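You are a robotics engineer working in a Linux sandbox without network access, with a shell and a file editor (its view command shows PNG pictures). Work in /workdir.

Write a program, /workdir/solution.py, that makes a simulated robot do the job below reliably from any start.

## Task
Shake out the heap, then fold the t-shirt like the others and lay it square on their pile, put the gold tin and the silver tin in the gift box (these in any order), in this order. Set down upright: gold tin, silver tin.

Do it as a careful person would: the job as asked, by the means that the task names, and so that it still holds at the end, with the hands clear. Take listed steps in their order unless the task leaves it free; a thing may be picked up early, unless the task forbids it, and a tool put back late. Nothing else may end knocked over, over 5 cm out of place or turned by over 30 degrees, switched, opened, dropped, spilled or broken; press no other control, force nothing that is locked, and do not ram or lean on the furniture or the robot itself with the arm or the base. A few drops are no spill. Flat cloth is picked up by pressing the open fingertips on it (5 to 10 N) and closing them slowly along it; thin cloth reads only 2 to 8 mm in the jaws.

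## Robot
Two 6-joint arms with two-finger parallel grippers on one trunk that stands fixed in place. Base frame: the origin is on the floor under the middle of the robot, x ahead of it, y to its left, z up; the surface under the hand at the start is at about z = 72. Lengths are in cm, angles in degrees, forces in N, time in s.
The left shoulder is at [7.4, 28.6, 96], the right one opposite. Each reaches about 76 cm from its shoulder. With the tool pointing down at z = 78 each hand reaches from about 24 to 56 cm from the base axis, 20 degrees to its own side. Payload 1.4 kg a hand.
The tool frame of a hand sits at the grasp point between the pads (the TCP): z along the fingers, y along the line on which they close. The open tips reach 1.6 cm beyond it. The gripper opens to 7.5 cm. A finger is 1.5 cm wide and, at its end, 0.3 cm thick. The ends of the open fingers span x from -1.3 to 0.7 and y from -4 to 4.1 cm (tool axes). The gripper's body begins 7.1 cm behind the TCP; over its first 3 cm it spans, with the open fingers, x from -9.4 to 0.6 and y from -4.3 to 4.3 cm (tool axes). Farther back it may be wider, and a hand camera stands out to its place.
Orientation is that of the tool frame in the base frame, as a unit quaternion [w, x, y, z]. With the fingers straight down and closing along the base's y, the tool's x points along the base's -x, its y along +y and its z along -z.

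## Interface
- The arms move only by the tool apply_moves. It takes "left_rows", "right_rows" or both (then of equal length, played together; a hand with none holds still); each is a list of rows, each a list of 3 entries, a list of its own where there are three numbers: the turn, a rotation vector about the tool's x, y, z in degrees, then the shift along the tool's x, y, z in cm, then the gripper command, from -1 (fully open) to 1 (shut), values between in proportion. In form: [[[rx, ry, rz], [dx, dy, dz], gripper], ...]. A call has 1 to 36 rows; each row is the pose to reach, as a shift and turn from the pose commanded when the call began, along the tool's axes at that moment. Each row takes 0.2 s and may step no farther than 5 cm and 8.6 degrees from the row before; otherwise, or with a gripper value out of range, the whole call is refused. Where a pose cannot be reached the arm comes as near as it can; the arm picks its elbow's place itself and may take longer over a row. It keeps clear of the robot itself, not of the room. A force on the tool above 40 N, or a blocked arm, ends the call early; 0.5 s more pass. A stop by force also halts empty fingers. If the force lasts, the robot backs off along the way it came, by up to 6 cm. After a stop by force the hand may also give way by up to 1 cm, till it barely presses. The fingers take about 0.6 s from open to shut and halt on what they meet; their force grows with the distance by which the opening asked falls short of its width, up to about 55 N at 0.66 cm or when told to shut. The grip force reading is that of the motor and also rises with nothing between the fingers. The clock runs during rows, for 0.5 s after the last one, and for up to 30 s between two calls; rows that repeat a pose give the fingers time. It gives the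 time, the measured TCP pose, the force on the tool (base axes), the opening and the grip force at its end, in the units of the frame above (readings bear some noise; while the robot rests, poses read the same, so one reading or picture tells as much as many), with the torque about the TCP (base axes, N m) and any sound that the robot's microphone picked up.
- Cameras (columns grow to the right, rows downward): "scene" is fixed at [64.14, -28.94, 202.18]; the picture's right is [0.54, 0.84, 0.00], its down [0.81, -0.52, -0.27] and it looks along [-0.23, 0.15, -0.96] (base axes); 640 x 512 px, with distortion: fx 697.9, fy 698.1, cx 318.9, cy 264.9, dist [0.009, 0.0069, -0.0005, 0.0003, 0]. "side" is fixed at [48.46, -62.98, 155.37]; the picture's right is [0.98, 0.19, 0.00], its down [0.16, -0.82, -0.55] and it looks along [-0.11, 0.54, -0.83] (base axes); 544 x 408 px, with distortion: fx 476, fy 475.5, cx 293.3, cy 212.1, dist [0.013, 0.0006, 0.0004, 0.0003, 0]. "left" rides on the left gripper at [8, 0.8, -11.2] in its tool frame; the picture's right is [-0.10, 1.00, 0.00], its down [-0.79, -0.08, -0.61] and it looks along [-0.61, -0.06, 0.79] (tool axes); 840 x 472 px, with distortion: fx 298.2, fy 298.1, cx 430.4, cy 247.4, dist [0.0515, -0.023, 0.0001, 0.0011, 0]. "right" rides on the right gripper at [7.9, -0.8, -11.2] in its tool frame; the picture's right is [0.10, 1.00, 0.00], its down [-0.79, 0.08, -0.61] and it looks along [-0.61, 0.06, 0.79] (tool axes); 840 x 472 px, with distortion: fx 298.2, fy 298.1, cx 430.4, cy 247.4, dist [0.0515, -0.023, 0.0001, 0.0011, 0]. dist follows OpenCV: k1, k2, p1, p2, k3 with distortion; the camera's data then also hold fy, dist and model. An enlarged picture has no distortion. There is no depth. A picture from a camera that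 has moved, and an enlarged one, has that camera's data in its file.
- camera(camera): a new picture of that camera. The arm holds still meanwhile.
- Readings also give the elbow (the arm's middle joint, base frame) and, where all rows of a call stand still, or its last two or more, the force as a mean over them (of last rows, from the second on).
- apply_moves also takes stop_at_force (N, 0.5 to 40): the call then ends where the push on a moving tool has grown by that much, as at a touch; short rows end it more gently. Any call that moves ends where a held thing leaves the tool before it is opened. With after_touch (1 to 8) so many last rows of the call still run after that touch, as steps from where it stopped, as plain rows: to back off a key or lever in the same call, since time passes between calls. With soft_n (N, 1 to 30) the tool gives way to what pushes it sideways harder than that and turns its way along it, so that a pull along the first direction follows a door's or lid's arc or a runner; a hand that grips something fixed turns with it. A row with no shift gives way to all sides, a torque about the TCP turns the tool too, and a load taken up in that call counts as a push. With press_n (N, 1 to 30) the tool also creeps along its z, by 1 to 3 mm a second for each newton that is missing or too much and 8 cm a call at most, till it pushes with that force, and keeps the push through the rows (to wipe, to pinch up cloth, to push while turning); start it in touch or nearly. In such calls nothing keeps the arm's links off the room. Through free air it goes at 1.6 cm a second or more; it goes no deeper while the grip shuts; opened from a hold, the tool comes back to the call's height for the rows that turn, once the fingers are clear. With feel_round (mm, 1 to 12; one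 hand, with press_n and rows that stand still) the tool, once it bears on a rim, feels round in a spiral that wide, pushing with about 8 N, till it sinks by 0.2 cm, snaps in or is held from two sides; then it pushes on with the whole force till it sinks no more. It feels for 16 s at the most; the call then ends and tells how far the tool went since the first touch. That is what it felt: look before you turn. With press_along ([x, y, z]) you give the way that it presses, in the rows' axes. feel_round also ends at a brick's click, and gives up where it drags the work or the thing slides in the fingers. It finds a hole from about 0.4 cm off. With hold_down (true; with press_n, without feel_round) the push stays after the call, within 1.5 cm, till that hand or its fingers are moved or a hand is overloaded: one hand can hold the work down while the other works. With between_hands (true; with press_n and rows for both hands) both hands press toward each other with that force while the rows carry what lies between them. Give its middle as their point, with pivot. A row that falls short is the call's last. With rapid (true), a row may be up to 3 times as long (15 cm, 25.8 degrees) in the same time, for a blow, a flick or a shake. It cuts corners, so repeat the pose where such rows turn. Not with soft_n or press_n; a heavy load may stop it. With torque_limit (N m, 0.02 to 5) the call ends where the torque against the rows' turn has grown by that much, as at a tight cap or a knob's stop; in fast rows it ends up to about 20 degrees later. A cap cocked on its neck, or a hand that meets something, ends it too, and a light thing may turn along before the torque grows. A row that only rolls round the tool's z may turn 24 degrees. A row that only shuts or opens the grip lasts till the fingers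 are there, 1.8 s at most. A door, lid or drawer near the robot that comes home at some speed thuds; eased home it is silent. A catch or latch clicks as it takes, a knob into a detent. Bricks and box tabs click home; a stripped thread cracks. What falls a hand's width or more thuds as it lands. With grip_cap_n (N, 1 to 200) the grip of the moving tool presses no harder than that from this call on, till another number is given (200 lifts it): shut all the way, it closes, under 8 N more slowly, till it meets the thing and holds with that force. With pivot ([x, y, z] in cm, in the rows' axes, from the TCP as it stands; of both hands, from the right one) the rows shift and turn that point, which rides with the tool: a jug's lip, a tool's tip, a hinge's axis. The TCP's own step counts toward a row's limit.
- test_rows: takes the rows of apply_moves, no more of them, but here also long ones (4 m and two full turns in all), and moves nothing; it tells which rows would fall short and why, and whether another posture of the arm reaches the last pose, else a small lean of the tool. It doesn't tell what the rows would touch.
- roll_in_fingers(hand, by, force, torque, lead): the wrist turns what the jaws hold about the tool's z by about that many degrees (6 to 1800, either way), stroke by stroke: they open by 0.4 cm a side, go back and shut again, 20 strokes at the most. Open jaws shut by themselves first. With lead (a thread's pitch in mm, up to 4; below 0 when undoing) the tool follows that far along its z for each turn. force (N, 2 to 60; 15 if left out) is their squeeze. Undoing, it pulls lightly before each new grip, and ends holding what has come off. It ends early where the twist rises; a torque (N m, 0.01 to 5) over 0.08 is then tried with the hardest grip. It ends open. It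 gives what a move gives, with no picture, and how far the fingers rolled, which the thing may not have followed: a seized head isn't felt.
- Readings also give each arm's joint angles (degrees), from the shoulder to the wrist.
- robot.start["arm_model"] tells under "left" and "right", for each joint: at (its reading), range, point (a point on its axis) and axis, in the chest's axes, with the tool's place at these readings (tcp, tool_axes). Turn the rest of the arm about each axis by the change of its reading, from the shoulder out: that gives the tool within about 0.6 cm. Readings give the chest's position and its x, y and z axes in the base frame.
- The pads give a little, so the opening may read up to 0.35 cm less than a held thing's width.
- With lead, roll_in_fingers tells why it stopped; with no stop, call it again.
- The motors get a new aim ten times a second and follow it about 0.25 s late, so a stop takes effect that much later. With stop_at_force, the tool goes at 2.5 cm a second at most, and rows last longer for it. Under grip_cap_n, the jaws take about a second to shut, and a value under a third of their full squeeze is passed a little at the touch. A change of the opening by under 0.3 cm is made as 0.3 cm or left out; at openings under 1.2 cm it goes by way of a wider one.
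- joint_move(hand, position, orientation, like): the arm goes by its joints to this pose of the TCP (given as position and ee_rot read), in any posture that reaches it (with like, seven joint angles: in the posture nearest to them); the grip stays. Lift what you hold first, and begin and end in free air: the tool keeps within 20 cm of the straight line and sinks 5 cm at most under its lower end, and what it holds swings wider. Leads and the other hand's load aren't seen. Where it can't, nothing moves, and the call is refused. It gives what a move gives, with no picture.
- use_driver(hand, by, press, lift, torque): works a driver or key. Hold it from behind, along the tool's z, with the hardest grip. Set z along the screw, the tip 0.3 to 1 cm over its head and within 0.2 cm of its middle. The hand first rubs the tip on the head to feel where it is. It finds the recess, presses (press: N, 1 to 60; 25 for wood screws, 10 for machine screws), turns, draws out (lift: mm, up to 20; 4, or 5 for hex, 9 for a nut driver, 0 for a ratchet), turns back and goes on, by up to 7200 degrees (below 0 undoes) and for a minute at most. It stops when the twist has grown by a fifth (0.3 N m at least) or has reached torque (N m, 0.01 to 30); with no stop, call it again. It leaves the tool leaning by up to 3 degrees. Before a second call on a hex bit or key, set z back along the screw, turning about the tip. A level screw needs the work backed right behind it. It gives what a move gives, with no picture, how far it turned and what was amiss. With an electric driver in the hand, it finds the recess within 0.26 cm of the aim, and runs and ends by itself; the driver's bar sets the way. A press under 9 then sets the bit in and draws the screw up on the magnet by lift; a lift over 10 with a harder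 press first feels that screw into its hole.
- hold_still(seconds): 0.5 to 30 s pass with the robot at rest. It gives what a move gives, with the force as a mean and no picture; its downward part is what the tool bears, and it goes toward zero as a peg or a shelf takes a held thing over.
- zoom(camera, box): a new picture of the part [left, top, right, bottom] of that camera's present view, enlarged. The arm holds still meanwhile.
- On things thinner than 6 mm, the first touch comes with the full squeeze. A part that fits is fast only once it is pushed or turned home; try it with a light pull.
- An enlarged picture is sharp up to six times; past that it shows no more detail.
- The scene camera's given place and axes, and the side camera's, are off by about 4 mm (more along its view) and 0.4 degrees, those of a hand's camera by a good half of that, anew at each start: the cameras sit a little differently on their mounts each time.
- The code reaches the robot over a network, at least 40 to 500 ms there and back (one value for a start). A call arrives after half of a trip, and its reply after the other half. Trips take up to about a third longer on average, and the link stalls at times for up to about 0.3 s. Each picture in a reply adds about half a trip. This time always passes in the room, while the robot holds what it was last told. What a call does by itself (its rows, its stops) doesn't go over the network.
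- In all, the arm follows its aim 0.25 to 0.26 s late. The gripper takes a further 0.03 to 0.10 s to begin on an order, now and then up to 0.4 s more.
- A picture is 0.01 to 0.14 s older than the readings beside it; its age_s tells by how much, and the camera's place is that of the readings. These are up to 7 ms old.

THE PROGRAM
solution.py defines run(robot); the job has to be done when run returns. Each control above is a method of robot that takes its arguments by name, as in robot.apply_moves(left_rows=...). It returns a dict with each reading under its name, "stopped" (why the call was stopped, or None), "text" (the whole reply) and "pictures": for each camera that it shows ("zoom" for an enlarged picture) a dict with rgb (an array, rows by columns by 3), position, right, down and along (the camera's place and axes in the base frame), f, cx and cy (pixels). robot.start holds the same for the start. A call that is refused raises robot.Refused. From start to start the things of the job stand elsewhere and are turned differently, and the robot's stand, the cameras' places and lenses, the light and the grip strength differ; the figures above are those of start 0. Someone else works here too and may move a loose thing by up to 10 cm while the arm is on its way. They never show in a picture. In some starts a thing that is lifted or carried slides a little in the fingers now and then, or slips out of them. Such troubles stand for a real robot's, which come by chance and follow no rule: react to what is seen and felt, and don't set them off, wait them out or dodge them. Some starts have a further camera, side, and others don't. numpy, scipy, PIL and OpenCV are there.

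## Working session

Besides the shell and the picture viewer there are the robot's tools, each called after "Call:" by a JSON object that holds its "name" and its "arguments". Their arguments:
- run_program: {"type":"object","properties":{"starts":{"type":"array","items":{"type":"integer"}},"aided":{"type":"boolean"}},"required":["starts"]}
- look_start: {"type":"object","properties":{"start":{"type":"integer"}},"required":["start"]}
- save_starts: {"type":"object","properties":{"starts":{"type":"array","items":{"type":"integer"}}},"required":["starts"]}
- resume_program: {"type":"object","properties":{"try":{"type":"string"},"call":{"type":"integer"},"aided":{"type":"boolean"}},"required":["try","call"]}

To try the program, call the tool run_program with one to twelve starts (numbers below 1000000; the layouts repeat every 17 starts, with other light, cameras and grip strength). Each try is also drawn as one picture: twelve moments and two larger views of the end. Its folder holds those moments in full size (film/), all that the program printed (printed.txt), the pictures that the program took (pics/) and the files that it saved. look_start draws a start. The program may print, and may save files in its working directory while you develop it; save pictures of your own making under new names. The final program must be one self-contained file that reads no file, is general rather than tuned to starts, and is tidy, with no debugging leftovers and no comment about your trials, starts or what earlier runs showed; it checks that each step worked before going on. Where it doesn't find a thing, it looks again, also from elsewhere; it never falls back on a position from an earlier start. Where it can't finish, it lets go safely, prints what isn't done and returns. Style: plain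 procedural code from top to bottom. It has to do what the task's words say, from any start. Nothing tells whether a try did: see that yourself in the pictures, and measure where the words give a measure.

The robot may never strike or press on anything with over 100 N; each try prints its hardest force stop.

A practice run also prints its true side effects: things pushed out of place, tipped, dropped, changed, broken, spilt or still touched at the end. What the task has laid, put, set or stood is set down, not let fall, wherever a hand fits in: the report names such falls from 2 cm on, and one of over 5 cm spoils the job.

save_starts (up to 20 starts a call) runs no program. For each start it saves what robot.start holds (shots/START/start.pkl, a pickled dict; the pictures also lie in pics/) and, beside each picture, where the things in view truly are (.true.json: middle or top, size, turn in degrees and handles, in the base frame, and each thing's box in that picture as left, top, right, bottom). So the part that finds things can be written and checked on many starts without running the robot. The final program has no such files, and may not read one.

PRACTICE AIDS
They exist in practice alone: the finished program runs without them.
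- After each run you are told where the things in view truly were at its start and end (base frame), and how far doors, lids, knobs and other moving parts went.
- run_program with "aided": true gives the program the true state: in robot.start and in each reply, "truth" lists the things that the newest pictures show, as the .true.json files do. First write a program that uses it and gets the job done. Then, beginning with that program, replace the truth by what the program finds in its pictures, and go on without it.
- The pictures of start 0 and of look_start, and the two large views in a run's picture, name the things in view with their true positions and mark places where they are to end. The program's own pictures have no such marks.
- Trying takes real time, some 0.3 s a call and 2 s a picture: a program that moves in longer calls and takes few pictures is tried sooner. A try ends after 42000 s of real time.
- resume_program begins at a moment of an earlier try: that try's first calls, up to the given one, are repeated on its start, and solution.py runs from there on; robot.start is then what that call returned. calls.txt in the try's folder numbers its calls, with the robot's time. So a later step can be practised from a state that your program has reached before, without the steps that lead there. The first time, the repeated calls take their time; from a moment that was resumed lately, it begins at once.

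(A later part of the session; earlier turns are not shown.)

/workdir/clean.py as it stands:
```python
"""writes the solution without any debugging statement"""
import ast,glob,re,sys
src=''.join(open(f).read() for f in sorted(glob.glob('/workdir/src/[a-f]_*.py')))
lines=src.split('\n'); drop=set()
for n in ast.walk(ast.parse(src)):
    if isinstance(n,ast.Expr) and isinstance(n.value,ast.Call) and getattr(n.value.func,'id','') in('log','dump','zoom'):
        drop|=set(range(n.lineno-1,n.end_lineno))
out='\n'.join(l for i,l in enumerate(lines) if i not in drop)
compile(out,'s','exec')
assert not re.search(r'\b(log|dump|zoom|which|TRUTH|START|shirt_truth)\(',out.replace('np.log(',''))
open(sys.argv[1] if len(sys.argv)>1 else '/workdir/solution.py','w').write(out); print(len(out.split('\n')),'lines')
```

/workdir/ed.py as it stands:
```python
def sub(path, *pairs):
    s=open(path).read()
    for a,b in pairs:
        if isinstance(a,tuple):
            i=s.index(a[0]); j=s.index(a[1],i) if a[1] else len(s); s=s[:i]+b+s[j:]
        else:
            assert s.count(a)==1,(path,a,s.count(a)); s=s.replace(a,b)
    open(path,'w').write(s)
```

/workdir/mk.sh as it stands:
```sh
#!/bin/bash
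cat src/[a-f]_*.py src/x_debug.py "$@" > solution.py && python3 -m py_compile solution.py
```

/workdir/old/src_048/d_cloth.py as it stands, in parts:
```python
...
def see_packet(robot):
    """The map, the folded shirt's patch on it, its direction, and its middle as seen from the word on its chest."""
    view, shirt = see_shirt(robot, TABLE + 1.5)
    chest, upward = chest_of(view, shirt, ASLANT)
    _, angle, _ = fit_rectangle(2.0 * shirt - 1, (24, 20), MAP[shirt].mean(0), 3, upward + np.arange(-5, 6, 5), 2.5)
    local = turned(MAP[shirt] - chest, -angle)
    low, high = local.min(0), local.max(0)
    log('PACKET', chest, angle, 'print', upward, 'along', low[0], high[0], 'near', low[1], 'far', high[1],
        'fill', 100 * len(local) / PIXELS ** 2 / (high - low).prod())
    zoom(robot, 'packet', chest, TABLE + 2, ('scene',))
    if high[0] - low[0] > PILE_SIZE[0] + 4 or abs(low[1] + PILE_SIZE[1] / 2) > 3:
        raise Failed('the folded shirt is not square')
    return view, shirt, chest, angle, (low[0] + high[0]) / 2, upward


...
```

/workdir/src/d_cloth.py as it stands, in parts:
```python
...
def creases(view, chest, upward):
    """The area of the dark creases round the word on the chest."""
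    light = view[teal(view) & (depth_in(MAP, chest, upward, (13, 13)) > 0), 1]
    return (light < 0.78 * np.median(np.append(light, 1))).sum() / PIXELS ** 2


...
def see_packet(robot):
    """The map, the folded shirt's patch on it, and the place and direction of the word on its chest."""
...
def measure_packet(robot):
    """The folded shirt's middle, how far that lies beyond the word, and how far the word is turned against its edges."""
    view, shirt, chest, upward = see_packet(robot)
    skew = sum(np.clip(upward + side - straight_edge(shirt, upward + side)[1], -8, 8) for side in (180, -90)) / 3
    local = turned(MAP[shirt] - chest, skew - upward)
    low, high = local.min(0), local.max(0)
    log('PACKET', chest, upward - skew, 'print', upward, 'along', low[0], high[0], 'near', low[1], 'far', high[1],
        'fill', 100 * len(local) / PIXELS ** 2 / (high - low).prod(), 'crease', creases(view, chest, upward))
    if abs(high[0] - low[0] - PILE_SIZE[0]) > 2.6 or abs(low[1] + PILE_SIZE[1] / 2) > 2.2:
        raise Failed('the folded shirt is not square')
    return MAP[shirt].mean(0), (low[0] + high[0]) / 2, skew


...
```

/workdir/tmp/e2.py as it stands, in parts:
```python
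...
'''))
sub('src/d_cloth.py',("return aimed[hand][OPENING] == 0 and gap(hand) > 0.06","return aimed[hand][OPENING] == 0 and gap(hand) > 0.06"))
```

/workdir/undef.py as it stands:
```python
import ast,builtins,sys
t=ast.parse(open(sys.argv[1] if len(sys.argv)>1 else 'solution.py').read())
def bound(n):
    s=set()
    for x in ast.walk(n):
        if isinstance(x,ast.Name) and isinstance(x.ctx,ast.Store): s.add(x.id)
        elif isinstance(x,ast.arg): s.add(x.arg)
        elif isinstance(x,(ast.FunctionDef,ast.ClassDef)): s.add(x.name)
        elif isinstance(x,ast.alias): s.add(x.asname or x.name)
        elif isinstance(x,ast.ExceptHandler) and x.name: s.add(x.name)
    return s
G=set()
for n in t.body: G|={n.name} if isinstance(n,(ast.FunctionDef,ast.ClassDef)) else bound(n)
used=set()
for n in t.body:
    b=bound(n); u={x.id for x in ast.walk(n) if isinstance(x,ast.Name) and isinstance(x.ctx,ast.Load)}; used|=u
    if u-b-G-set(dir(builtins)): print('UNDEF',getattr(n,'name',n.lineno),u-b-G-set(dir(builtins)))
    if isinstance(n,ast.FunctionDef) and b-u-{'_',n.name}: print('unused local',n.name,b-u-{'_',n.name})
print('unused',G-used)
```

```bash
cd /workdir && grep -n "time" src/x_debug.py | head; python3 - <<'E'
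import ast
src=open('solution.py').read(); t=ast.parse(src)
for f in ast.walk(t):
    if isinstance(f,ast.FunctionDef):
        st={n.id for n in ast.walk(f) if isinstance(n,ast.Name) and isinstance(n.ctx,ast.Store)}|{a.arg for a in f.args.args}
        ld={n.id for n in ast.walk(f) if isinstance(n,ast.Name) and isinstance(n.ctx,ast.Load)}
        u=st-ld-{'_'}
        if u: print(f.name,u)
names={n.id for n in ast.walk(t) if isinstance(n,ast.Name) and isinstance(n.ctx,ast.Load)}
print([f.name for f in t.body if isinstance(f,ast.FunctionDef) and f.name not in names])
print([n.id for s in t.body if isinstance(s,ast.Assign) for n in ast.walk(s) if isinstance(n,ast.Name) and isinstance(n.ctx,ast.Store) and n.id not in names])
E
sed -n 420,1000p solution.py
```

```text
3:import os, time
27:        s.robot = robot; s.start = robot.start; s.Refused = robot.Refused; s.t0 = time.time(); note_truth(robot.start)
35:            if time.time() - s.t0 > LIMIT[0]: raise TimeoutError('time')
45:                log(tag, 't=%.0f/%.0f' % (r['time'], time.time() - s.t0), ' | '.join(parts))
46:                extra = [l for l in r['text'].split('\n') if not l.startswith(('time', 'left_', 'right_', 'chest', 'truth')) and 'joints allow' not in l and 'stops so far' not in l]
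measure_packet {'view'}
['run']
[]
    return max(map(best_at, rough[1] + np.arange(-3, 3.1, 0.5)), key=lambda fit: fit[2])


# ------------------------------------------------------ tray, box and tins

TRAY_SIZE, TRAY_FLOOR = (27.0, 15.0), 72.4
BOX_SIZE, BOX_FLOOR, BOX_RIM = (12.5, 12.5), 72.8, 77.4
TIN_RADIUS, TIN_HEIGHT = 2.05, 5.8
LID_EDGE = 1.55  # above the tin's middle


def footprint(picture, colour, low, high):
    """1 under an upright thing of this colour, -1 beside it and 0 where the picture doesn't tell."""
    views = [top_view(picture, z) for z in (low, high)]
    beside = (known(views[0]) & ~colour(views[0])) | (known(views[1]) & ~colour(views[1]))
    return (colour(views[0]) & colour(views[1])).astype(np.float32) - beside


def find_box(picture, near=None):
    score = footprint(picture, red, TRAY_FLOOR + 0.2, BOX_RIM)
    guesses = [MAP[patch].mean(0) for patch in patches(score > 0, 40)[:4]] if near is None else [near]
    fits = [fit_rectangle(score, BOX_SIZE, guess, 11, range(-45, 45, 5)) for guess in guesses]
    best = max(fits, key=lambda fit: fit[2], default=None)
    return best if best and best[2] > (0.62 if near is None else 0.35) else None


def find_tray(picture, near, reach, angles, least=0.27):
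    """The tray is grey and has a dark line along its rim."""
    view = top_view(picture, TRAY_FLOOR + 0.3)
    shade = view.mean(-1)
    light = np.percentile(np.append(shade[(distance(MAP, near) < 24) & pale(view, 0.3)], 1), 70)
    line = 1 - shade / cv2.morphologyEx(np.nan_to_num(shade) + 0.01, cv2.MORPH_CLOSE, np.ones((7, 7)))
    score = (np.clip((0.68 - shade / light) / 0.15, -1, 1) + 5 * line) * (view.min(-1) > 0.6 * view.max(-1))
    fit = fit_rectangle(score, TRAY_SIZE, near, reach, angles)
    return fit if fit[2] > least else None


def on_tin(axis, toward, angle, along):
    """A point on a tin's wall from its middle: so far along its axis, and so far round from the side toward the eye."""
    aside = np.cross(axis, toward) / np.linalg.norm(np.cross(axis, toward))
    return TIN_RADIUS * unit(angle) @ (np.cross(aside, axis), aside) + np.multiply.outer(along, axis)


def fit_tin(picture, kind, near, reach, may_lie=False):
    """How well the gold or the silver tin's outline fits at best, its middle there and, if it lies, its direction."""
    eye, half = np.array(picture['position']), TIN_HEIGHT / 2
    plane = TABLE if may_lie else TRAY_FLOOR + TIN_HEIGHT
    close, toward = eye[2] < TABLE + 36, eye - (*near[:2], TRAY_FLOOR + 2.5)
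    view = top_view(picture, plane)
    slopes = np.nan_to_num(np.stack(np.gradient(cv2.GaussianBlur(np.log(view + 0.1), (0, 0), 0.6), axis=(0, 1)), -1))
    colour = ochre(view) if kind == 'gold' else pale(view, 0.15 if close else 0.42)
    spots = np.round(np.asarray(near[:2]) * PIXELS) / PIXELS + grid(reach).reshape(-1, 2)

    def fit(lying):
        axis = np.array([0, 0, 1] if lying is None else [*unit(lying), 0])
        level = TRAY_FLOOR + half if lying is None else TABLE + TIN_RADIUS

        def shown(middles, angle, along, size=1):
            point = size * on_tin(axis, toward, angle, 0) + along * axis
            return eye[:2] + (middles + point[:2] - eye[:2]) * (eye[2] - plane) / (eye[2] - level - point[2])

        def edge(point, beside, faint=0.05):
            runs = heading(shown(near[:2], *beside) - shown(near[:2], *point))
            slope = sample(slopes, shown(middles, *point))
            across, lengthwise = (np.linalg.norm(slope @ unit(runs + turn), axis=-1) for turn in (90, 0))
            return (across - lengthwise) / (np.hypot(across, lengthwise) + faint)

        def ring(along, spread):
            return [edge((angle, along), (angle + 1, along)) for angle in range(-spread, spread + 1, 15)]

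        def lines(*angles, faint=0.05):
            return [edge((angle, z), (angle, z + 0.1), faint) for angle in angles for z in np.linspace(-2, 2, 7)]

        face = ([(angle, half, 0.7) for angle in range(0, 360, 30)] if lying is None else
                [(angle, along) for angle in (-40, -15, 15, 40) for along in (-1.5, 0, 1.5)])
        share = np.mean([sample(colour, shown(spots, *point)) for point in face], 0)
        middles, share = spots[share >= 0.4 * share.max()], share[share >= 0.4 * share.max()]
        if lying is None:
            score = np.mean(ring(half, 180)[1:] + (lines(-82, 82) + ring(-half, 75) if close else []), 0)
        else:
            parts = [lines(-82), lines(82), lines(-60, -45, -25, 25, 45, 60, faint=0.01),
                     *(ring(along, 60) for along in (-half, LID_EDGE, half))]
            score = np.mean([np.sqrt(np.mean(part, 0).clip(0)) for part in parts], 0) ** 2 + 0.14
        score *= np.clip(share / 0.6, 0, 1)
        best = (score >= score.max() - 0.02) & (distance(middles, middles[score.argmax()]) < 1.5)
        return score.max(), middles[best].mean(0), lying

    return max(map(fit, [None, *(heading(toward) + np.arange(5, 360, 10) if may_lie else ())]), key=lambda found: found[0])


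def find_tin(picture, kind, near, reach, least):
    score, middle, _ = fit_tin(picture, kind, near, reach)
    return middle if score > least else None


def lid_side(picture, middle, direction):
    """1 if the lying tin's lid points this way, else -1, and how far along the tin lies; from the lid's lower edge."""
    axis, along = np.array([*unit(direction), 0]), np.arange(-5.5, 5.5, 0.05)
    wall = [middle + on_tin(axis, picture['position'] - middle, angle, along) for angle in range(-45, 46, 3)]
    wall = np.log(cv2.remap(picture['colour'], np.float32(project(picture, wall)), None, cv2.INTER_LINEAR) + 0.1)
    rings = np.median(np.nan_to_num(abs(wall[:, 6:] - wall[:, :-6]).max(-1)), 0)

    def fit(side, shift, scale):
        places = shift + side * scale * np.array([-TIN_HEIGHT / 2, -LID_EDGE, LID_EDGE, TIN_HEIGHT / 2])
        return np.interp(places, along[3:-3], rings / (rings + 0.1)) @ (1, -1, 1, 1), side, shift

    return max(fit(side, shift, scale) for side in (1, -1) for shift in along[70:-70] for scale in (0.93, 1, 1.07))[1:]


def find_edge(view, tray):
    """The direction across the table's near edge and the edge's distance from the robot's axis."""
    shade = np.where(pale(view, 0.2), np.log(view.mean(-1) + 0.05), np.nan)
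    along = np.arange(-45, 45, 0.5)[:, None]
    steps = []
    for angle in range(round(tray[1]) - 28, round(tray[1]) + 29):
        across = tray[0] @ unit(angle) + np.arange(-32, -10, 0.25)[:, None, None]
        lines = sample(shade, across * unit(angle) + (along + tray[0] @ unit(angle + 90)) * unit(angle + 90))
        rises = np.clip(np.minimum(lines[6:], lines[5:-1]) - np.maximum(lines[:-6], lines[1:-5]), -0.2, 0.2)
        seam = np.clip(lines[5:-1] - np.fmin(lines[2:-4], lines[3:-3]), 0, 0.2)
        score = np.nansum((rises + seam) * (lines[6:] > -0.35), 1)
        steps.append((score.max(), angle, float(across[score.argmax() + 3, 0, 0])))
    return max(steps)[1:]


# ----------------------------------------------------------- pile and table

PILE_SIZE, PILE_TOP = (24.4, 21.5), 78.8
BOARD_SIZE, BOARD_TOP = (30.0, 25.0), 72.6


def cloth_colour(view):
    """The shirts' teal with their print."""
    plain = teal(view)
    return plain | (known(view) & morph(plain, cv2.MORPH_CLOSE, 0.75))


def badge(view):
    return morph(ochre(view) & morph(teal(view), cv2.MORPH_CLOSE, 5), cv2.MORPH_OPEN, 0.5)


def find_pile(picture):
    """The middle of the shirts that lie on a board and the direction from their badge to their collar, or None."""
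    score = footprint(picture, lambda view: cloth_colour(view) | badge(view), BOARD_TOP + 1, PILE_TOP - 1)
    view = top_view(picture, BOARD_TOP)
    board = morph(ochre(view) & ~badge(view), cv2.MORPH_OPEN, 0.25)

    def margin(patch):
        return (morph(patch, cv2.MORPH_DILATE, 5) & ~patch & board).sum() / PIXELS ** 2

    found = [patch for patch in patches(score > 0, 80) if margin(patch) > 40]
    if not found:
        return None
    centre, angle, quality = fit_rectangle(score, (23, 23), MAP[max(found, key=margin)].mean(0), 9, range(-45, 45, 5))
    mark = badge(top_view(picture, PILE_TOP)) & (depth_in(MAP, centre, angle, (23, 23)) > 0)
    if quality < 0.2 or mark.sum() < 4 * PIXELS ** 2:
        return None
    upward = heading(centre - MAP[mark].mean(0))
    return fit_rectangle(score, PILE_SIZE, centre, 3, upward + wrap(angle - upward, 90) + np.arange(-5, 6, 5))


def arm_shadow(picture, z):
    """The part of the map that the arms hide from a fixed camera."""
    shadow = np.zeros(MAP_X.shape, np.uint8)
    eye = np.array(picture['position'])
    for hand in HANDS:
        axes = measured_axes(hand)
        wrist = position(hand) - 4.4 * axes[:, 0] - 14 * axes[:, 2]
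        elbow = np.array(reading[hand + '_elbow'])
        chain = [(6, 30 * SIDE[hand], 96), elbow, wrist - 8 * axes[:, 2], wrist, wrist + axes @ (12, 0, 2)]
        for point in np.vstack([np.linspace(a, b, 10) for a, b in zip(chain, chain[1:])]):
            scale = (eye[2] - z) / max(eye[2] - point[2], 10)
            row, column = (eye[:2] + (point[:2] - eye[:2]) * scale - MAP[0, 0]) * PIXELS
            cv2.circle(shadow, (int(column), int(row)), int(6 * scale * PIXELS), 1, -1)
    return shadow > 0


def overview(robot, z, wanted):
    """The scene camera's map, filled in from the side camera where it lacks something wanted."""
    view = np.full((*MAP_X.shape, 3), np.nan, np.float32)
    for camera in ('scene', 'side'):
        if camera in place['cameras'] and (wanted & ~known(view)).sum() > 8 * PIXELS ** 2:
            picture = snap(robot, camera)
            more = top_view(picture, z)
            fresh = ~known(view) & (~arm_shadow(picture, z) | cloth_colour(more) | badge(more))
            view[fresh] = more[fresh]
    return view


# ------------------------------------------------------------------ survey

def look_at(robot, hand, spot, height=29):
    """A picture from a hand that stands back from the spot, so that its fingers don't hide it."""
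    bearing = outward(hand, spot)
    out = np.clip(distance(spot, (6, 30 * SIDE[hand])) - 0.6 * height, 26, 50)
    pose = at(hand, (*(np.array([6, 30 * SIDE[hand]]) + out * unit(bearing)), TABLE + height), bearing, 20, 0, 7.5)
    move(robot, {hand: here(hand, (0, 0, max(0, 88 - position(hand)[2])))}, {hand: pose})
    return snap(robot, hand)


def locate_tray(robot, expected=None):
    """The tray's middle and the direction from its tins to its box."""
    spot = expected[0] - 9 * unit(expected[1]) if expected else (45, 0)
    angles = expected[1] + np.arange(-40, 41, 5) if expected else range(-90, 90, 5)
    for camera in ('scene', 'left', 'right'):
        picture = snap(robot, camera) if camera == 'scene' else look_at(robot, camera, spot)
        guess = find_box(picture) or expected
        tray = guess and find_tray(picture, guess[0], 12, angles, 0.45 if camera == 'scene' else 0.3)
        if camera in HANDS:
            park(robot, camera)
        if tray:
            return tray
    raise Failed('the tray was not found')


def locate_pile(robot):
    for bearing in (-45, -15, -80, -115):
        picture = look_at(robot, 'right', (6, -30) + 52 * unit(bearing))
        rough = find_pile(picture)
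        pile = rough and find_pile(look_at(robot, 'right', rough[0]))
        if pile:
            return pile[:2]
    raise Failed('the pile was not found')


def things_in(picture):
    """The dark or coloured things on the table to the left of the tray."""
    view = top_view(picture, TABLE + 1.5)
    striking = ((view.mean(-1) < 0.42) | (view.min(-1) < 0.6 * view.max(-1))) & ~cloth_colour(view)
    table = MAP @ unit(place['slant']) > place['edge'] + 2
    beside = MAP_Y > MAP_Y[depth_in(MAP, *place['tray'][:2], TRAY_SIZE) > 0].max() + 4
    return morph(striking, cv2.MORPH_OPEN, 0.75) & table & beside


def survey(robot):
    """Finds the tray, the table's edge and what else stands in the way."""
    def smeared(mask, along_x, along_y):
        return cv2.dilate(np.uint8(mask), np.ones((2 * along_x * PIXELS + 1, 2 * along_y * PIXELS + 1))) > 0

    place['cameras'] = list(robot.start['pictures'])
    park(robot, *HANDS)
    tray = place['tray'] = locate_tray(robot)
    picture = snap(robot, 'scene')
    place['slant'], place['edge'] = find_edge(top_view(picture, TABLE), tray)
    things = things_in(picture)
    # A hand's camera adds what glare or the picture's border hides, but it may be some cm off along its view.
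    more = things_in(look_at(robot, 'left', (36, 26), 36))
    things |= smeared(morph(more & ~smeared(things, 7, 2), cv2.MORPH_OPEN, 0.75), 5, 0)
    place['things'] = MAP[::3, ::3][things[::3, ::3]]
    park(robot, 'left')


# -------------------------------------------------------------------- tray

RIM = (0.2 - TRAY_SIZE[0] / 2, 0)
rim_errors = {}  # places of the rim, and how far from them the left hand's own view showed it


def rim_of(tray):
    """The place on the near rim where the tray is held, and the tray's direction."""
    return np.array([*(tray[0] + turned(RIM, tray[1])), tray[1]])


def tray_passes(start, end, room):
    """Whether the tray clears the other things while its rim goes straight from start to end."""
    return not any((depth_in(place['things'], rim[:2] - turned(RIM, rim[2]), rim[2], TRAY_SIZE) > -room).any()
                   for rim in np.linspace(start, end, 9)[1:])


def tray_route(start, end):
    """The rim's way round the other things: short, with one bend, and not far out from the left arm."""
    def effort(bend):
        return distance(start, bend) + distance(bend, end) + 3 * max(distance(bend, (6, 30)) - 50, 0)

    low, high = np.minimum(start, end), np.maximum(start, end)
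    bends = [np.array([x, y, 0]) for x in np.linspace(low[0], high[0], 14) for y in np.linspace(low[1], high[1], 14)]
    for room in (1.5, 0.5):
        for bend in [(start + end) / 2] + sorted(bends, key=effort):
            if tray_passes(start, bend, room) and tray_passes(bend, end, room):
                return [bend, end]
    return None


def tray_parking():
    """A free place for the tray's rim, far out to the left of the place where the shirt is folded."""
    spots = [np.array([x, y, 0]) for x in np.arange(40, 63, 1.5) for y in np.arange(8, 27, 1.5)
             if distance((x, y), (6, 30)) < 56]
    for spot in sorted(spots, key=lambda spot: -spot[1] - 0.25 * spot[0]):
        if tray_passes(spot, spot, 2.5) and tray_route(rim_of(place['tray']), spot):
            return spot
    raise Failed('there is no free place for the tray')


def on_rim(rim, lift=0, opening=None):
    tilt = np.interp(rim[0], (20, 28), (-16, 0))
    pose = np.array([*rim[:2], TABLE + 3, max(rim[2], -9), tilt, -90, np.nan if opening is None else opening])
    return tips_on(with_reach('left', pose, 9), TRAY_FLOOR + lift)


def as_read(rim):
    """The rim's place in the left hand's own readings, from the errors that were seen near it."""
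    weights = 1 / (distance(list(rim_errors), rim) ** 2 + 16)
    return rim + weights @ list(rim_errors.values()) / (weights.sum() + 1 / 900)


def grip_rim(robot, rim):
    """Feels for the rim and holds it so lightly that the tray can't tip up; gives the floor's height as read, or None."""
    for deeper in (0, 1.5, -1.5):
        spot = rim + (*deeper * unit(rim[2]), 0)
        move(robot, {'left': on_rim(spot, 7, 3), 'rows': 3}, {'left': on_rim(spot, 2.5, 3)}, step=2.5)
        level = touch_down(robot, 'left', on_rim(spot, 0, 3))
        play(robot, plan([{'left': on_rim(spot, level - 0.3, 0), 'rows': 7}, {'rows': 3},
                          {'left': on_rim(spot, level + 0.9), 'rows': 2}], 1, 4), grip_cap_n=16)
        if 0.1 < gap('left') < 0.9:
            return level
        move(robot, {'left': here('left', (0, 0, 7))}, grip_cap_n=200)
    return None


def drag_tray(robot, rim, goal):
    level = grip_rim(robot, rim)
    if level is None:
        return
    route = tray_route(rim_of(place['tray']), goal) or [goal]
    if move(robot, *({'left': on_rim(as_read(bend), level + 0.8)} for bend in route), step=1.1, turn=3):
        move(robot, {'left': on_rim(as_read(goal), level + 0.2), 'rows': 3})
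    angle = yaw_of('left') + 90
    place['tray'] = position('left')[:2] - turned(RIM, angle), angle
    move(robot, {'left': here('left', opening=2 * (gap('left') > 0.1)), 'rows': 3}, grip_cap_n=200)
    move(robot, {'left': here('left', (0, 0, 10))}, step=2.5)


def sight_rim(robot, start):
    """Where the left hand sees the rim from close above it, or None."""
    rim, reach = start, 12
    for _ in range(3):
        move(robot, {'left': on_rim(rim, 14, 7.5)}, {'left': on_rim(rim, 7.5, 7.5)})
        seen = find_tray(snap(robot, 'left'), rim[:2] - turned(RIM, rim[2]), reach, rim[2] + reach * np.linspace(-3, 3, 15))
        if not seen:
            rim = rim - (4, 0, 0)
        elif distance(rim_of(seen), rim) < 3:
            return rim_of(seen)
        else:
            rim, reach = rim_of(seen), 3
    return None


def slide_tray(robot, goal, leeway):
    """A large difference between the cameras means that the tray has just been moved, unless it shows twice."""
    error = np.zeros(3)
    for _ in range(10):
        start = rim_of(place['tray'])
        if distance(place['tray'][0], goal[:2] - turned(RIM, goal[2])) < leeway and abs(start[2] - goal[2]) < 12:
            return
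        rim = sight_rim(robot, start)
        if rim is not None:
            error, earlier = (rim - start) * (1, 1, 0), error
            if min(distance(rim, start), distance(error, earlier)) < 3:
                rim_errors[tuple(start)] = np.minimum(error, (0.5, 9, 0))
                drag_tray(robot, rim, goal)
        park(robot, 'left')
        place['tray'] = locate_tray(robot, place['tray'])
    raise Failed('the tray did not get to its place')


def clear_table(robot):
    """Slides the tray aside, which leaves room for the shirt between the arms."""
    parking = tray_parking()
    place['tray home'] = rim_of((place['tray'][0], max(place['tray'][1], -9)))
    slide_tray(robot, parking, 4.5)
    things = place['things'][place['things'][:, 0] < 68]
    place['limit'] = things[:, 1].min(initial=place['tray'][0][1] - TRAY_SIZE[1] / 2)
    place['middle'] = np.clip(place['limit'] - 28, -17, -10)
    place['free'] = ((MAP_X > max(place['edge'] + 1, 23)) & (MAP_Y < place['middle'] + 28)
                     & (depth_in(MAP, *place['tray'][:2], TRAY_SIZE) < -1))


# -------------------------------------------------------------------- tins

def locate_tin(robot, kind):
    """The places of the standing tin, the box and the other tin, or None."""
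    near = place['tray'][0] - (0, 6)
    for camera in ('scene', 'left', 'right'):
        picture = snap(robot, camera) if camera == 'scene' else look_at(robot, camera, place['tray'][0])
        tin, box = find_tin(picture, kind, near, 22, 0.38), find_box(picture)
        if camera in HANDS:
            park(robot, camera)
        if tin is not None and box:
            return tin, box, find_tin(picture, 'silver' if kind == 'gold' else 'gold', near, 22, 0.38)
    return None


def in_box(tin, box):
    return tin is not None and depth_in(tin, *box[:2], BOX_SIZE) > 1


def grip_bearings(hand, tin, box, other):
    """Bearings, first those at which the open fingers pass farthest from the box's walls and the other tin."""
    def room(bearing):
        fingers = tin + turned([(0, 3.8), (0, -3.8), (1.5, 3.8), (1.5, -3.8)], bearing)
        from_tin = 9 if other is None else distance(fingers, other).min() - TIN_RADIUS
        return min(2.5, from_tin, *depth_in(fingers, *box[:2], BOX_SIZE) * (1 if in_box(tin, box) else -1))

    straight = outward(hand, tin)
    return sorted(straight + np.arange(-100, 101, 10), key=lambda bearing: abs(bearing - straight) / 80 - room(bearing))


def take_tin(robot, hand, kind, tin, box, other, tilt):
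    """Grips the standing tin, the lower the more the fingers lean; False at a miss."""
    grip = (BOX_FLOOR if in_box(tin, box) else TRAY_FLOOR) + TIN_HEIGHT - np.interp(tilt, (0, 20), (1.1, 1.8))

    def pose(spot, up, yaw, opening=np.nan):
        return np.array([*spot, grip + up, yaw, tilt, 0, opening])

    bearings = [b for b in grip_bearings(hand, tin, box, other) if joint_margin(hand, pose(tin, 5, b)) > 6]
    bearing = next((b for b in bearings if reaches(robot, hand, pose(tin - (0.5, 0), -0.5, b))), outward(hand, tin))
    move(robot, {hand: pose(tin, 12, bearing, 7.5)}, {hand: pose(tin, 5.5, bearing)})
    seen = find_tin(snap(robot, hand), kind, tin, 3.5, 0.22)
    if seen is None:
        return False
    move(robot, {hand: pose(seen, 4.5, bearing, 6 if in_box(tin, box) else 6.8)}, {hand: pose(seen, 0, bearing)}, step=2)
    if np.linalg.norm(position(hand) - (*seen, grip)) < 1.3:
        move(robot, {hand: here(hand, opening=0), 'rows': 5}, grip_cap_n=25)
    return holds_tin(hand)


def holds_tin(hand):
    return abs(gap(hand) - 2 * TIN_RADIUS) < 0.7


def leave_tin(robot, hand):
    move(robot, {hand: here(hand, opening=np.clip(gap(hand) + 1.4, 5.4, 7.5))}, grip_cap_n=200)
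    move(robot, {hand: here(hand, (0, 0, 8))}, step=2.5)
    park(robot, hand)


def carry_tin(robot, kind, tin, box, other):
    """Takes the tin and sets it down in the free half of the box; False if it was missed or lost on the way."""
    farthest, hand = min((distance([tin, box[0]], (6, 30 * SIDE[hand])).max(), hand) for hand in HANDS)
    if farthest > 64:
        raise Failed('the tin or the box is out of reach')
    bearing = outward(hand, box[0])
    offset = 7 / (1.6 + abs(unit(bearing - box[1])).max()) * unit(bearing)
    if in_box(other, box):
        offset = max((offset, -offset), key=lambda offset: distance(box[0] + offset, other))
    tilt = max(np.interp(tin[0], (30, 38), (0, 15)), *(at(hand, (*spot, 84))[TILT] for spot in (tin, box[0] + offset)))
    placed = take_tin(robot, hand, kind, tin, box, other, tilt)
    level = position(hand)[2] + (0 if in_box(tin, box) else BOX_FLOOR - TRAY_FLOOR)

    def over_box(up):
        return {hand: np.array([*(box[0] + offset), level + up, bearing, tilt, 0, np.nan])}

    placed = placed and move(robot, {hand: here(hand, (0, 0, 7))}, over_box(6.6), step=2.5)
    if placed:
        box = find_box(snap(robot, hand), box[0]) or box
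        move(robot, over_box(6.1))
        if holds_tin(hand):
            move(robot, over_box(0), {hand: pressing(hand, over_box(0)[hand], 2)}, step=1.5)
        placed = holds_tin(hand) and position(hand)[2] < level + 1.8
    leave_tin(robot, hand)
    return placed


def take_lying_tin(robot, kind, rough, direction, roll):
    """Grips the tin across its middle and lifts it; False if a close look doesn't bear it out, or at a miss."""
    over = at('right', (*rough, TABLE + 10), roll=roll, opening=7.5)
    move(robot, {'right': shifted(over, (0, 0, 8))}, {'right': over})
    _, tin, axis = fit_tin(snap(robot, 'right'), kind, rough, 4, may_lie=True)
    if axis is None or abs(wrap(axis - direction, 180)) > 30:
        return False
    pose = facing('right', (*tin, TRAY_FLOOR + TIN_RADIUS + 0.3), over[BEARING] + wrap(axis - over[BEARING], 180))
    move(robot, {'right': shifted(pose, (0, 0, 6.5), 6)}, {'right': pose}, step=2)
    if np.linalg.norm(position('right') - pose[:3]) < 1.6:
        move(robot, {'right': here('right', opening=0), 'rows': 5}, grip_cap_n=25)
    return holds_tin('right') and move(robot, lifted(7, 'right'), step=2.5)


def stand_tin_up(robot):
    """Lays the held tin on the free table, takes it again from aslant and swings it up till it settles on its foot."""
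    bearing = np.interp(place['tray'][0][1], (-12, 9), (-9, 24))
    spot = (6, -30) + 36 * unit(bearing)
    laid = np.array([*spot, TABLE + TIN_RADIUS + 1, *aimed['right'][BEARING:]])
    laid[BEARING] += wrap(bearing + 90 - heading(measured_axes('right')[:2, 1]))
    if not move(robot, {'right': shifted(laid, (0, 0, 7))}, {'right': shifted(laid, (0, 0, 2))}, step=2.5):
        return
    level = max(laid[Z] + touch_down(robot, 'right', laid), laid[Z] - 0.5)
    side, along = lid_side(snap(robot, 'right'), position('right') - (0, 0, 0.4), bearing)

    def swung(up, tilt, opening):
        return {'right': np.array([*(spot + along * unit(bearing)), level + up, bearing, tilt, 0, opening])}

    before, after = (-25, 42)[::side]
    if holds_tin('right') and move(robot, {'right': here('right', (0, 0, 0.3), 5.6), 'rows': 2}, swung(1, before, 5.6)):
        move(robot, swung(0, before, 5.6), {**swung(0, before, 0), 'rows': 5})
        move(robot, swung(2.5, before, 0), swung(2.5, after, 0), swung(1, after, 0), step=1.5)


def raise_fallen_tin(robot, kind):
    """Stands the tin up if it has fallen over."""
    for roll in (0, 35, -35):
        score, rough, direction = fit_tin(snap(robot, 'scene'), kind, place['tray'][0] - (0, 6), 20, may_lie=True)
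        if direction is None or score < 0.38 or distance(rough, (6, -30)) > 60:
            return
        if take_lying_tin(robot, kind, rough, direction, roll):
            stand_tin_up(robot)
        leave_tin(robot, 'right')


def put_tin_in_box(robot, kind):
    placed = False
    for _ in range(6):
        found = locate_tin(robot, kind)
        if placed and found and in_box(*found[:2]):
            return
        placed = found and carry_tin(robot, kind, *found)
        raise_fallen_tin(robot, kind)
    raise Failed('the %s tin was not set down in the box' % kind)


# ----------------------------------------------------------- seeing the shirt

CLOTH = TABLE + 0.5
SHIRT_WIDTH = 34.6
WORD = 13.7  # the length of the word that is printed on the chest


def displacement(view, close, spot, span):
    """How far from its place on the map a hand's close view shows the cloth within about this span of the spot."""
    near, reach = np.round(spot * PIXELS) / PIXELS, 3.5 + span / 3.5
    seen, mapped = sample(close, near + grid(3 * span)), sample(view, near + grid(3 * span + reach))
    weight = np.exp(-distance(grid(3 * span), (0, 0)) / span) * known(seen)
    cost = sum(cv2.matchTemplate(np.float32(known(mapped) & (teal(mapped) == cloth)),
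                                 np.float32(weight * (teal(seen) != cloth)), cv2.TM_CCORR) for cloth in (True, False))
    return -grid(reach).reshape(-1, 2)[np.argmin(cost + 0.5 * distance(grid(reach), (0, 0)) ** 2)]


def see_shirt(robot, level=CLOTH):
    """A map of the table and the shirt's patch on it; free hands look at what the fixed cameras don't show."""
    pile, direction = place['pile'][:2]
    zone = (MAP_X > place['edge'] - 1) & (MAP_Y > pile[1]) & (depth_in(MAP, pile, direction, BOARD_SIZE) < -1)
    view = overview(robot, level, (abs(MAP_X - 52) < 14) & (abs(MAP_Y - place['middle']) < 22))
    for hand in ('right', 'left', None):
        found = patches(morph(cloth_colour(view) | badge(view), cv2.MORPH_CLOSE, 0.5) & zone, 60)
        unseen = MAP[morph(found[0], cv2.MORPH_DILATE, 0.25) & ~known(view)] if found else None
        if not hand or found and (len(unseen) < 13 * PIXELS or any(map(holds, HANDS))):
            break
        if not holds(hand):
            spot = unseen.mean(0) if found else (48, 25 * SIDE[hand] - 15)
            more = top_view(look_at(robot, hand, spot, 34), level)
            if found:
                more = sample(more, MAP + displacement(view, more, spot, 10.5))
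            view = np.where(np.isnan(view), more, view)
            park(robot, hand)
    if not found or found[0].sum() < 150 * PIXELS ** 2:
        raise Failed('the shirt was not found')
    return view, found[0]


def tip_of(shirt, direction, hand=None):
    """The outermost point of the cloth in this direction, of those that the hand reaches."""
    points = MAP[shirt & place['free']]
    if not len(points):
        raise Failed('no part of the shirt lies free')
    beyond = np.maximum(distance(points, (6, 30 * SIDE[hand])) - 64, 0) if hand else 0
    return points[np.argmax(points @ unit(direction) - 3 * beyond)]


def hem_corners(view, shirt):
    """The corners of a straight, square-ended far edge as long as the hem, or None."""
    bare = known(view) & ~shirt
    for turn in (0, 20, -20):
        corners = {hand: tip_of(shirt, turn + 35 * SIDE[hand]) for hand in HANDS}
        left, right = corners.values()
        angle = heading(left - right) - 90
        line = np.linspace(left, right, 30)[3:-3]
        straight = not (sample(bare, line - 2.5 * unit(angle)) | sample(shirt, line + 3.5 * unit(angle))).any()
        square = all(not sample(shirt, tip + turned((-8, 4 * SIDE[hand]), angle))
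                     and not sample(bare, tip + turned((-9, -4 * SIDE[hand]), angle)) for hand, tip in corners.items())
        plain = not chest_is_up(view, shirt & (MAP_X > line[:, 0].mean() - 16))
        if 27 < distance(left, right) < 39 and abs(angle) < 30 and line[:, 0].mean() > 46 and straight and square and plain:
            return corners
    return None
```

```bash
cd /workdir && python3 - <<'E'
from ed import sub
sub('src/d_cloth.py',
("""    view, shirt, chest, upward = see_packet(robot)
    skew = sum""","""    _, shirt, chest, upward = see_packet(robot)
    skew = sum"""),
(""" / (high - low).prod(), 'crease', creases(view, chest, upward))""",""" / (high - low).prod())"""))
E
./mk.sh; python3 undef.py; python3 clean.py; cp solution.py old/solution_071.py; tail -62 solution.py
```

```text
unused {'resume'}
1786 lines
    pose = shifted(on_table('right', spot), (0, 0, PILE_TOP - TABLE))
    pose = sight(robot, view, {'right': shifted(pose, (0, 0, 1.2))}, PILE_TOP + 1.5)['right']
    if not any(pinch(robot, {'right': shifted(pose, (0, 0, -deeper))}, 4, 5) for deeper in (0, 0.9)):
        raise Failed('the shirt does not lie neat on the pile')
    set_down(robot)


# ------------------------------------------------------------------- the job

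PATIENCE = 1450  # the time after which a shirt that came out badly is not begun anew


def fold_shirt(robot):
    if abs(place['slant']) > 15:
        raise Failed('the table does not lie in front of both arms')
    place['pile'] = locate_pile(robot)
    park(robot, 'right')
    clear_table(robot)
    take_heap(robot)
    for tries_left in range(9, -1, -1):
        try:
            fold_on_table(robot)
            middle, beyond, skew = measure_packet(robot)
            fetch_board(robot, middle)
            lay_on_pile(robot, beyond, skew)
            return
        except Failed:
            if not tries_left or reading['time'] > PATIENCE:
                raise
        if distance(place['pile'][0], place.get('pile home', place['pile'])[0]) > 5:
            set_down(robot)
            if place.get('on the pile'):
                take_off_pile(robot)
            put_board_back(robot)


def put_tray_back(robot):
    if 'tray home' in place:
        slide_tray(robot, place['tray home'], 2.5)


def attempt(robot, what, step, *arguments):
    try:
        step(robot, *arguments)
        return True
    except (Failed, robot.Refused) as trouble:
        print('Not done: %s; %s.' % (what, trouble))
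        set_down(robot)
        return False


def run(robot):
    reading.update(robot.start)
    for hand in HANDS:
        take_measured_pose(hand)
    if not attempt(robot, 'anything of the job', survey):
        return
    attempt(robot, 'folding the shirt onto the pile', fold_shirt)
    attempt(robot, "putting the pile's board back", put_board_back)
    attempt(robot, 'putting the tray back', put_tray_back)
    for kind in ('gold', 'silver'):
        attempt(robot, 'putting the %s tin in the gift box' % kind, put_tin_in_box, kind)
```

Call:
{"name": "run_program", "arguments": {"starts": [186]}}

```text
start 186: the program ran to its end; ended at 57 s after 41 calls; force stops 0; side effects: none; picture: runs/071_start186/film.png
truly, at the start (base frame, cm): teal promo t-shirt middle [12.5, -56.5, 75.5], its own corners (two of the hem, then the upper outer ends) [[18.6, -59.1, 72.1], [11.6, -58.8, 72.1], [5.6, -48.1, 72.1], [13.6, -52.1, 72.1]], the middle of its top edge [13.0, -53.9, 79.7], 17% lying open; gold tin middle [27.4, -18.3, 75.3], turned -137.0 degrees; gift box top [33.8, -30.7, 72.8], turned -137.0 degrees; silver tin middle [21.9, -23.3, 75.3], turned -137.0 degrees; gift box middle [33.8, -30.7, 74.9], turned -137.0 degrees; gift tray middle [29.7, -26.3, 72.5], turned -137.0 degrees; barcode reader clear key middle [46.2, 1.6, 76.3], slid to -0.0 (shut 0.0, open 0.2); barcode reader power key middle [48.9, 2.3, 76.3], slid to -0.0 (shut 0.0, open 0.2); barcode reader middle [48.1, 0.0, 74.2], turned -75.0 degrees
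truly, at the end (base frame, cm): teal promo t-shirt middle [12.5, -56.5, 75.5], its own corners (two of the hem, then the upper outer ends) [[18.6, -59.1, 72.1], [11.6, -58.8, 72.1], [5.6, -48.1, 72.1], [13.6, -52.1, 72.1]], the middle of its top edge [13.0, -53.9, 79.7], 17% lying open; gold tin middle [37.3, -30.3, 75.7], turned -167.0 degrees; gift box top [33.9, -30.4, 72.8], turned -137.0 degrees; silver tin middle [31.1, -30.0, 75.7], turned 180.0 degrees; gift box middle [33.9, -30.4, 74.9], turned -137.0 degrees; gift tray middle [29.7, -26.3, 72.5], turned -137.0 degrees
truly, parts that move: barcode reader clear key slides from 0 (shut) to 2 (open) mm: -0 at the start, -0 to -0 on the way, -0 at the end; barcode reader power key slides from 0 (shut) to 2 (open) mm: -0 at the start, -0 to -0 on the way, -0 at the end
Not done: folding the shirt onto the pile; the table does not lie in front of both arms.
```

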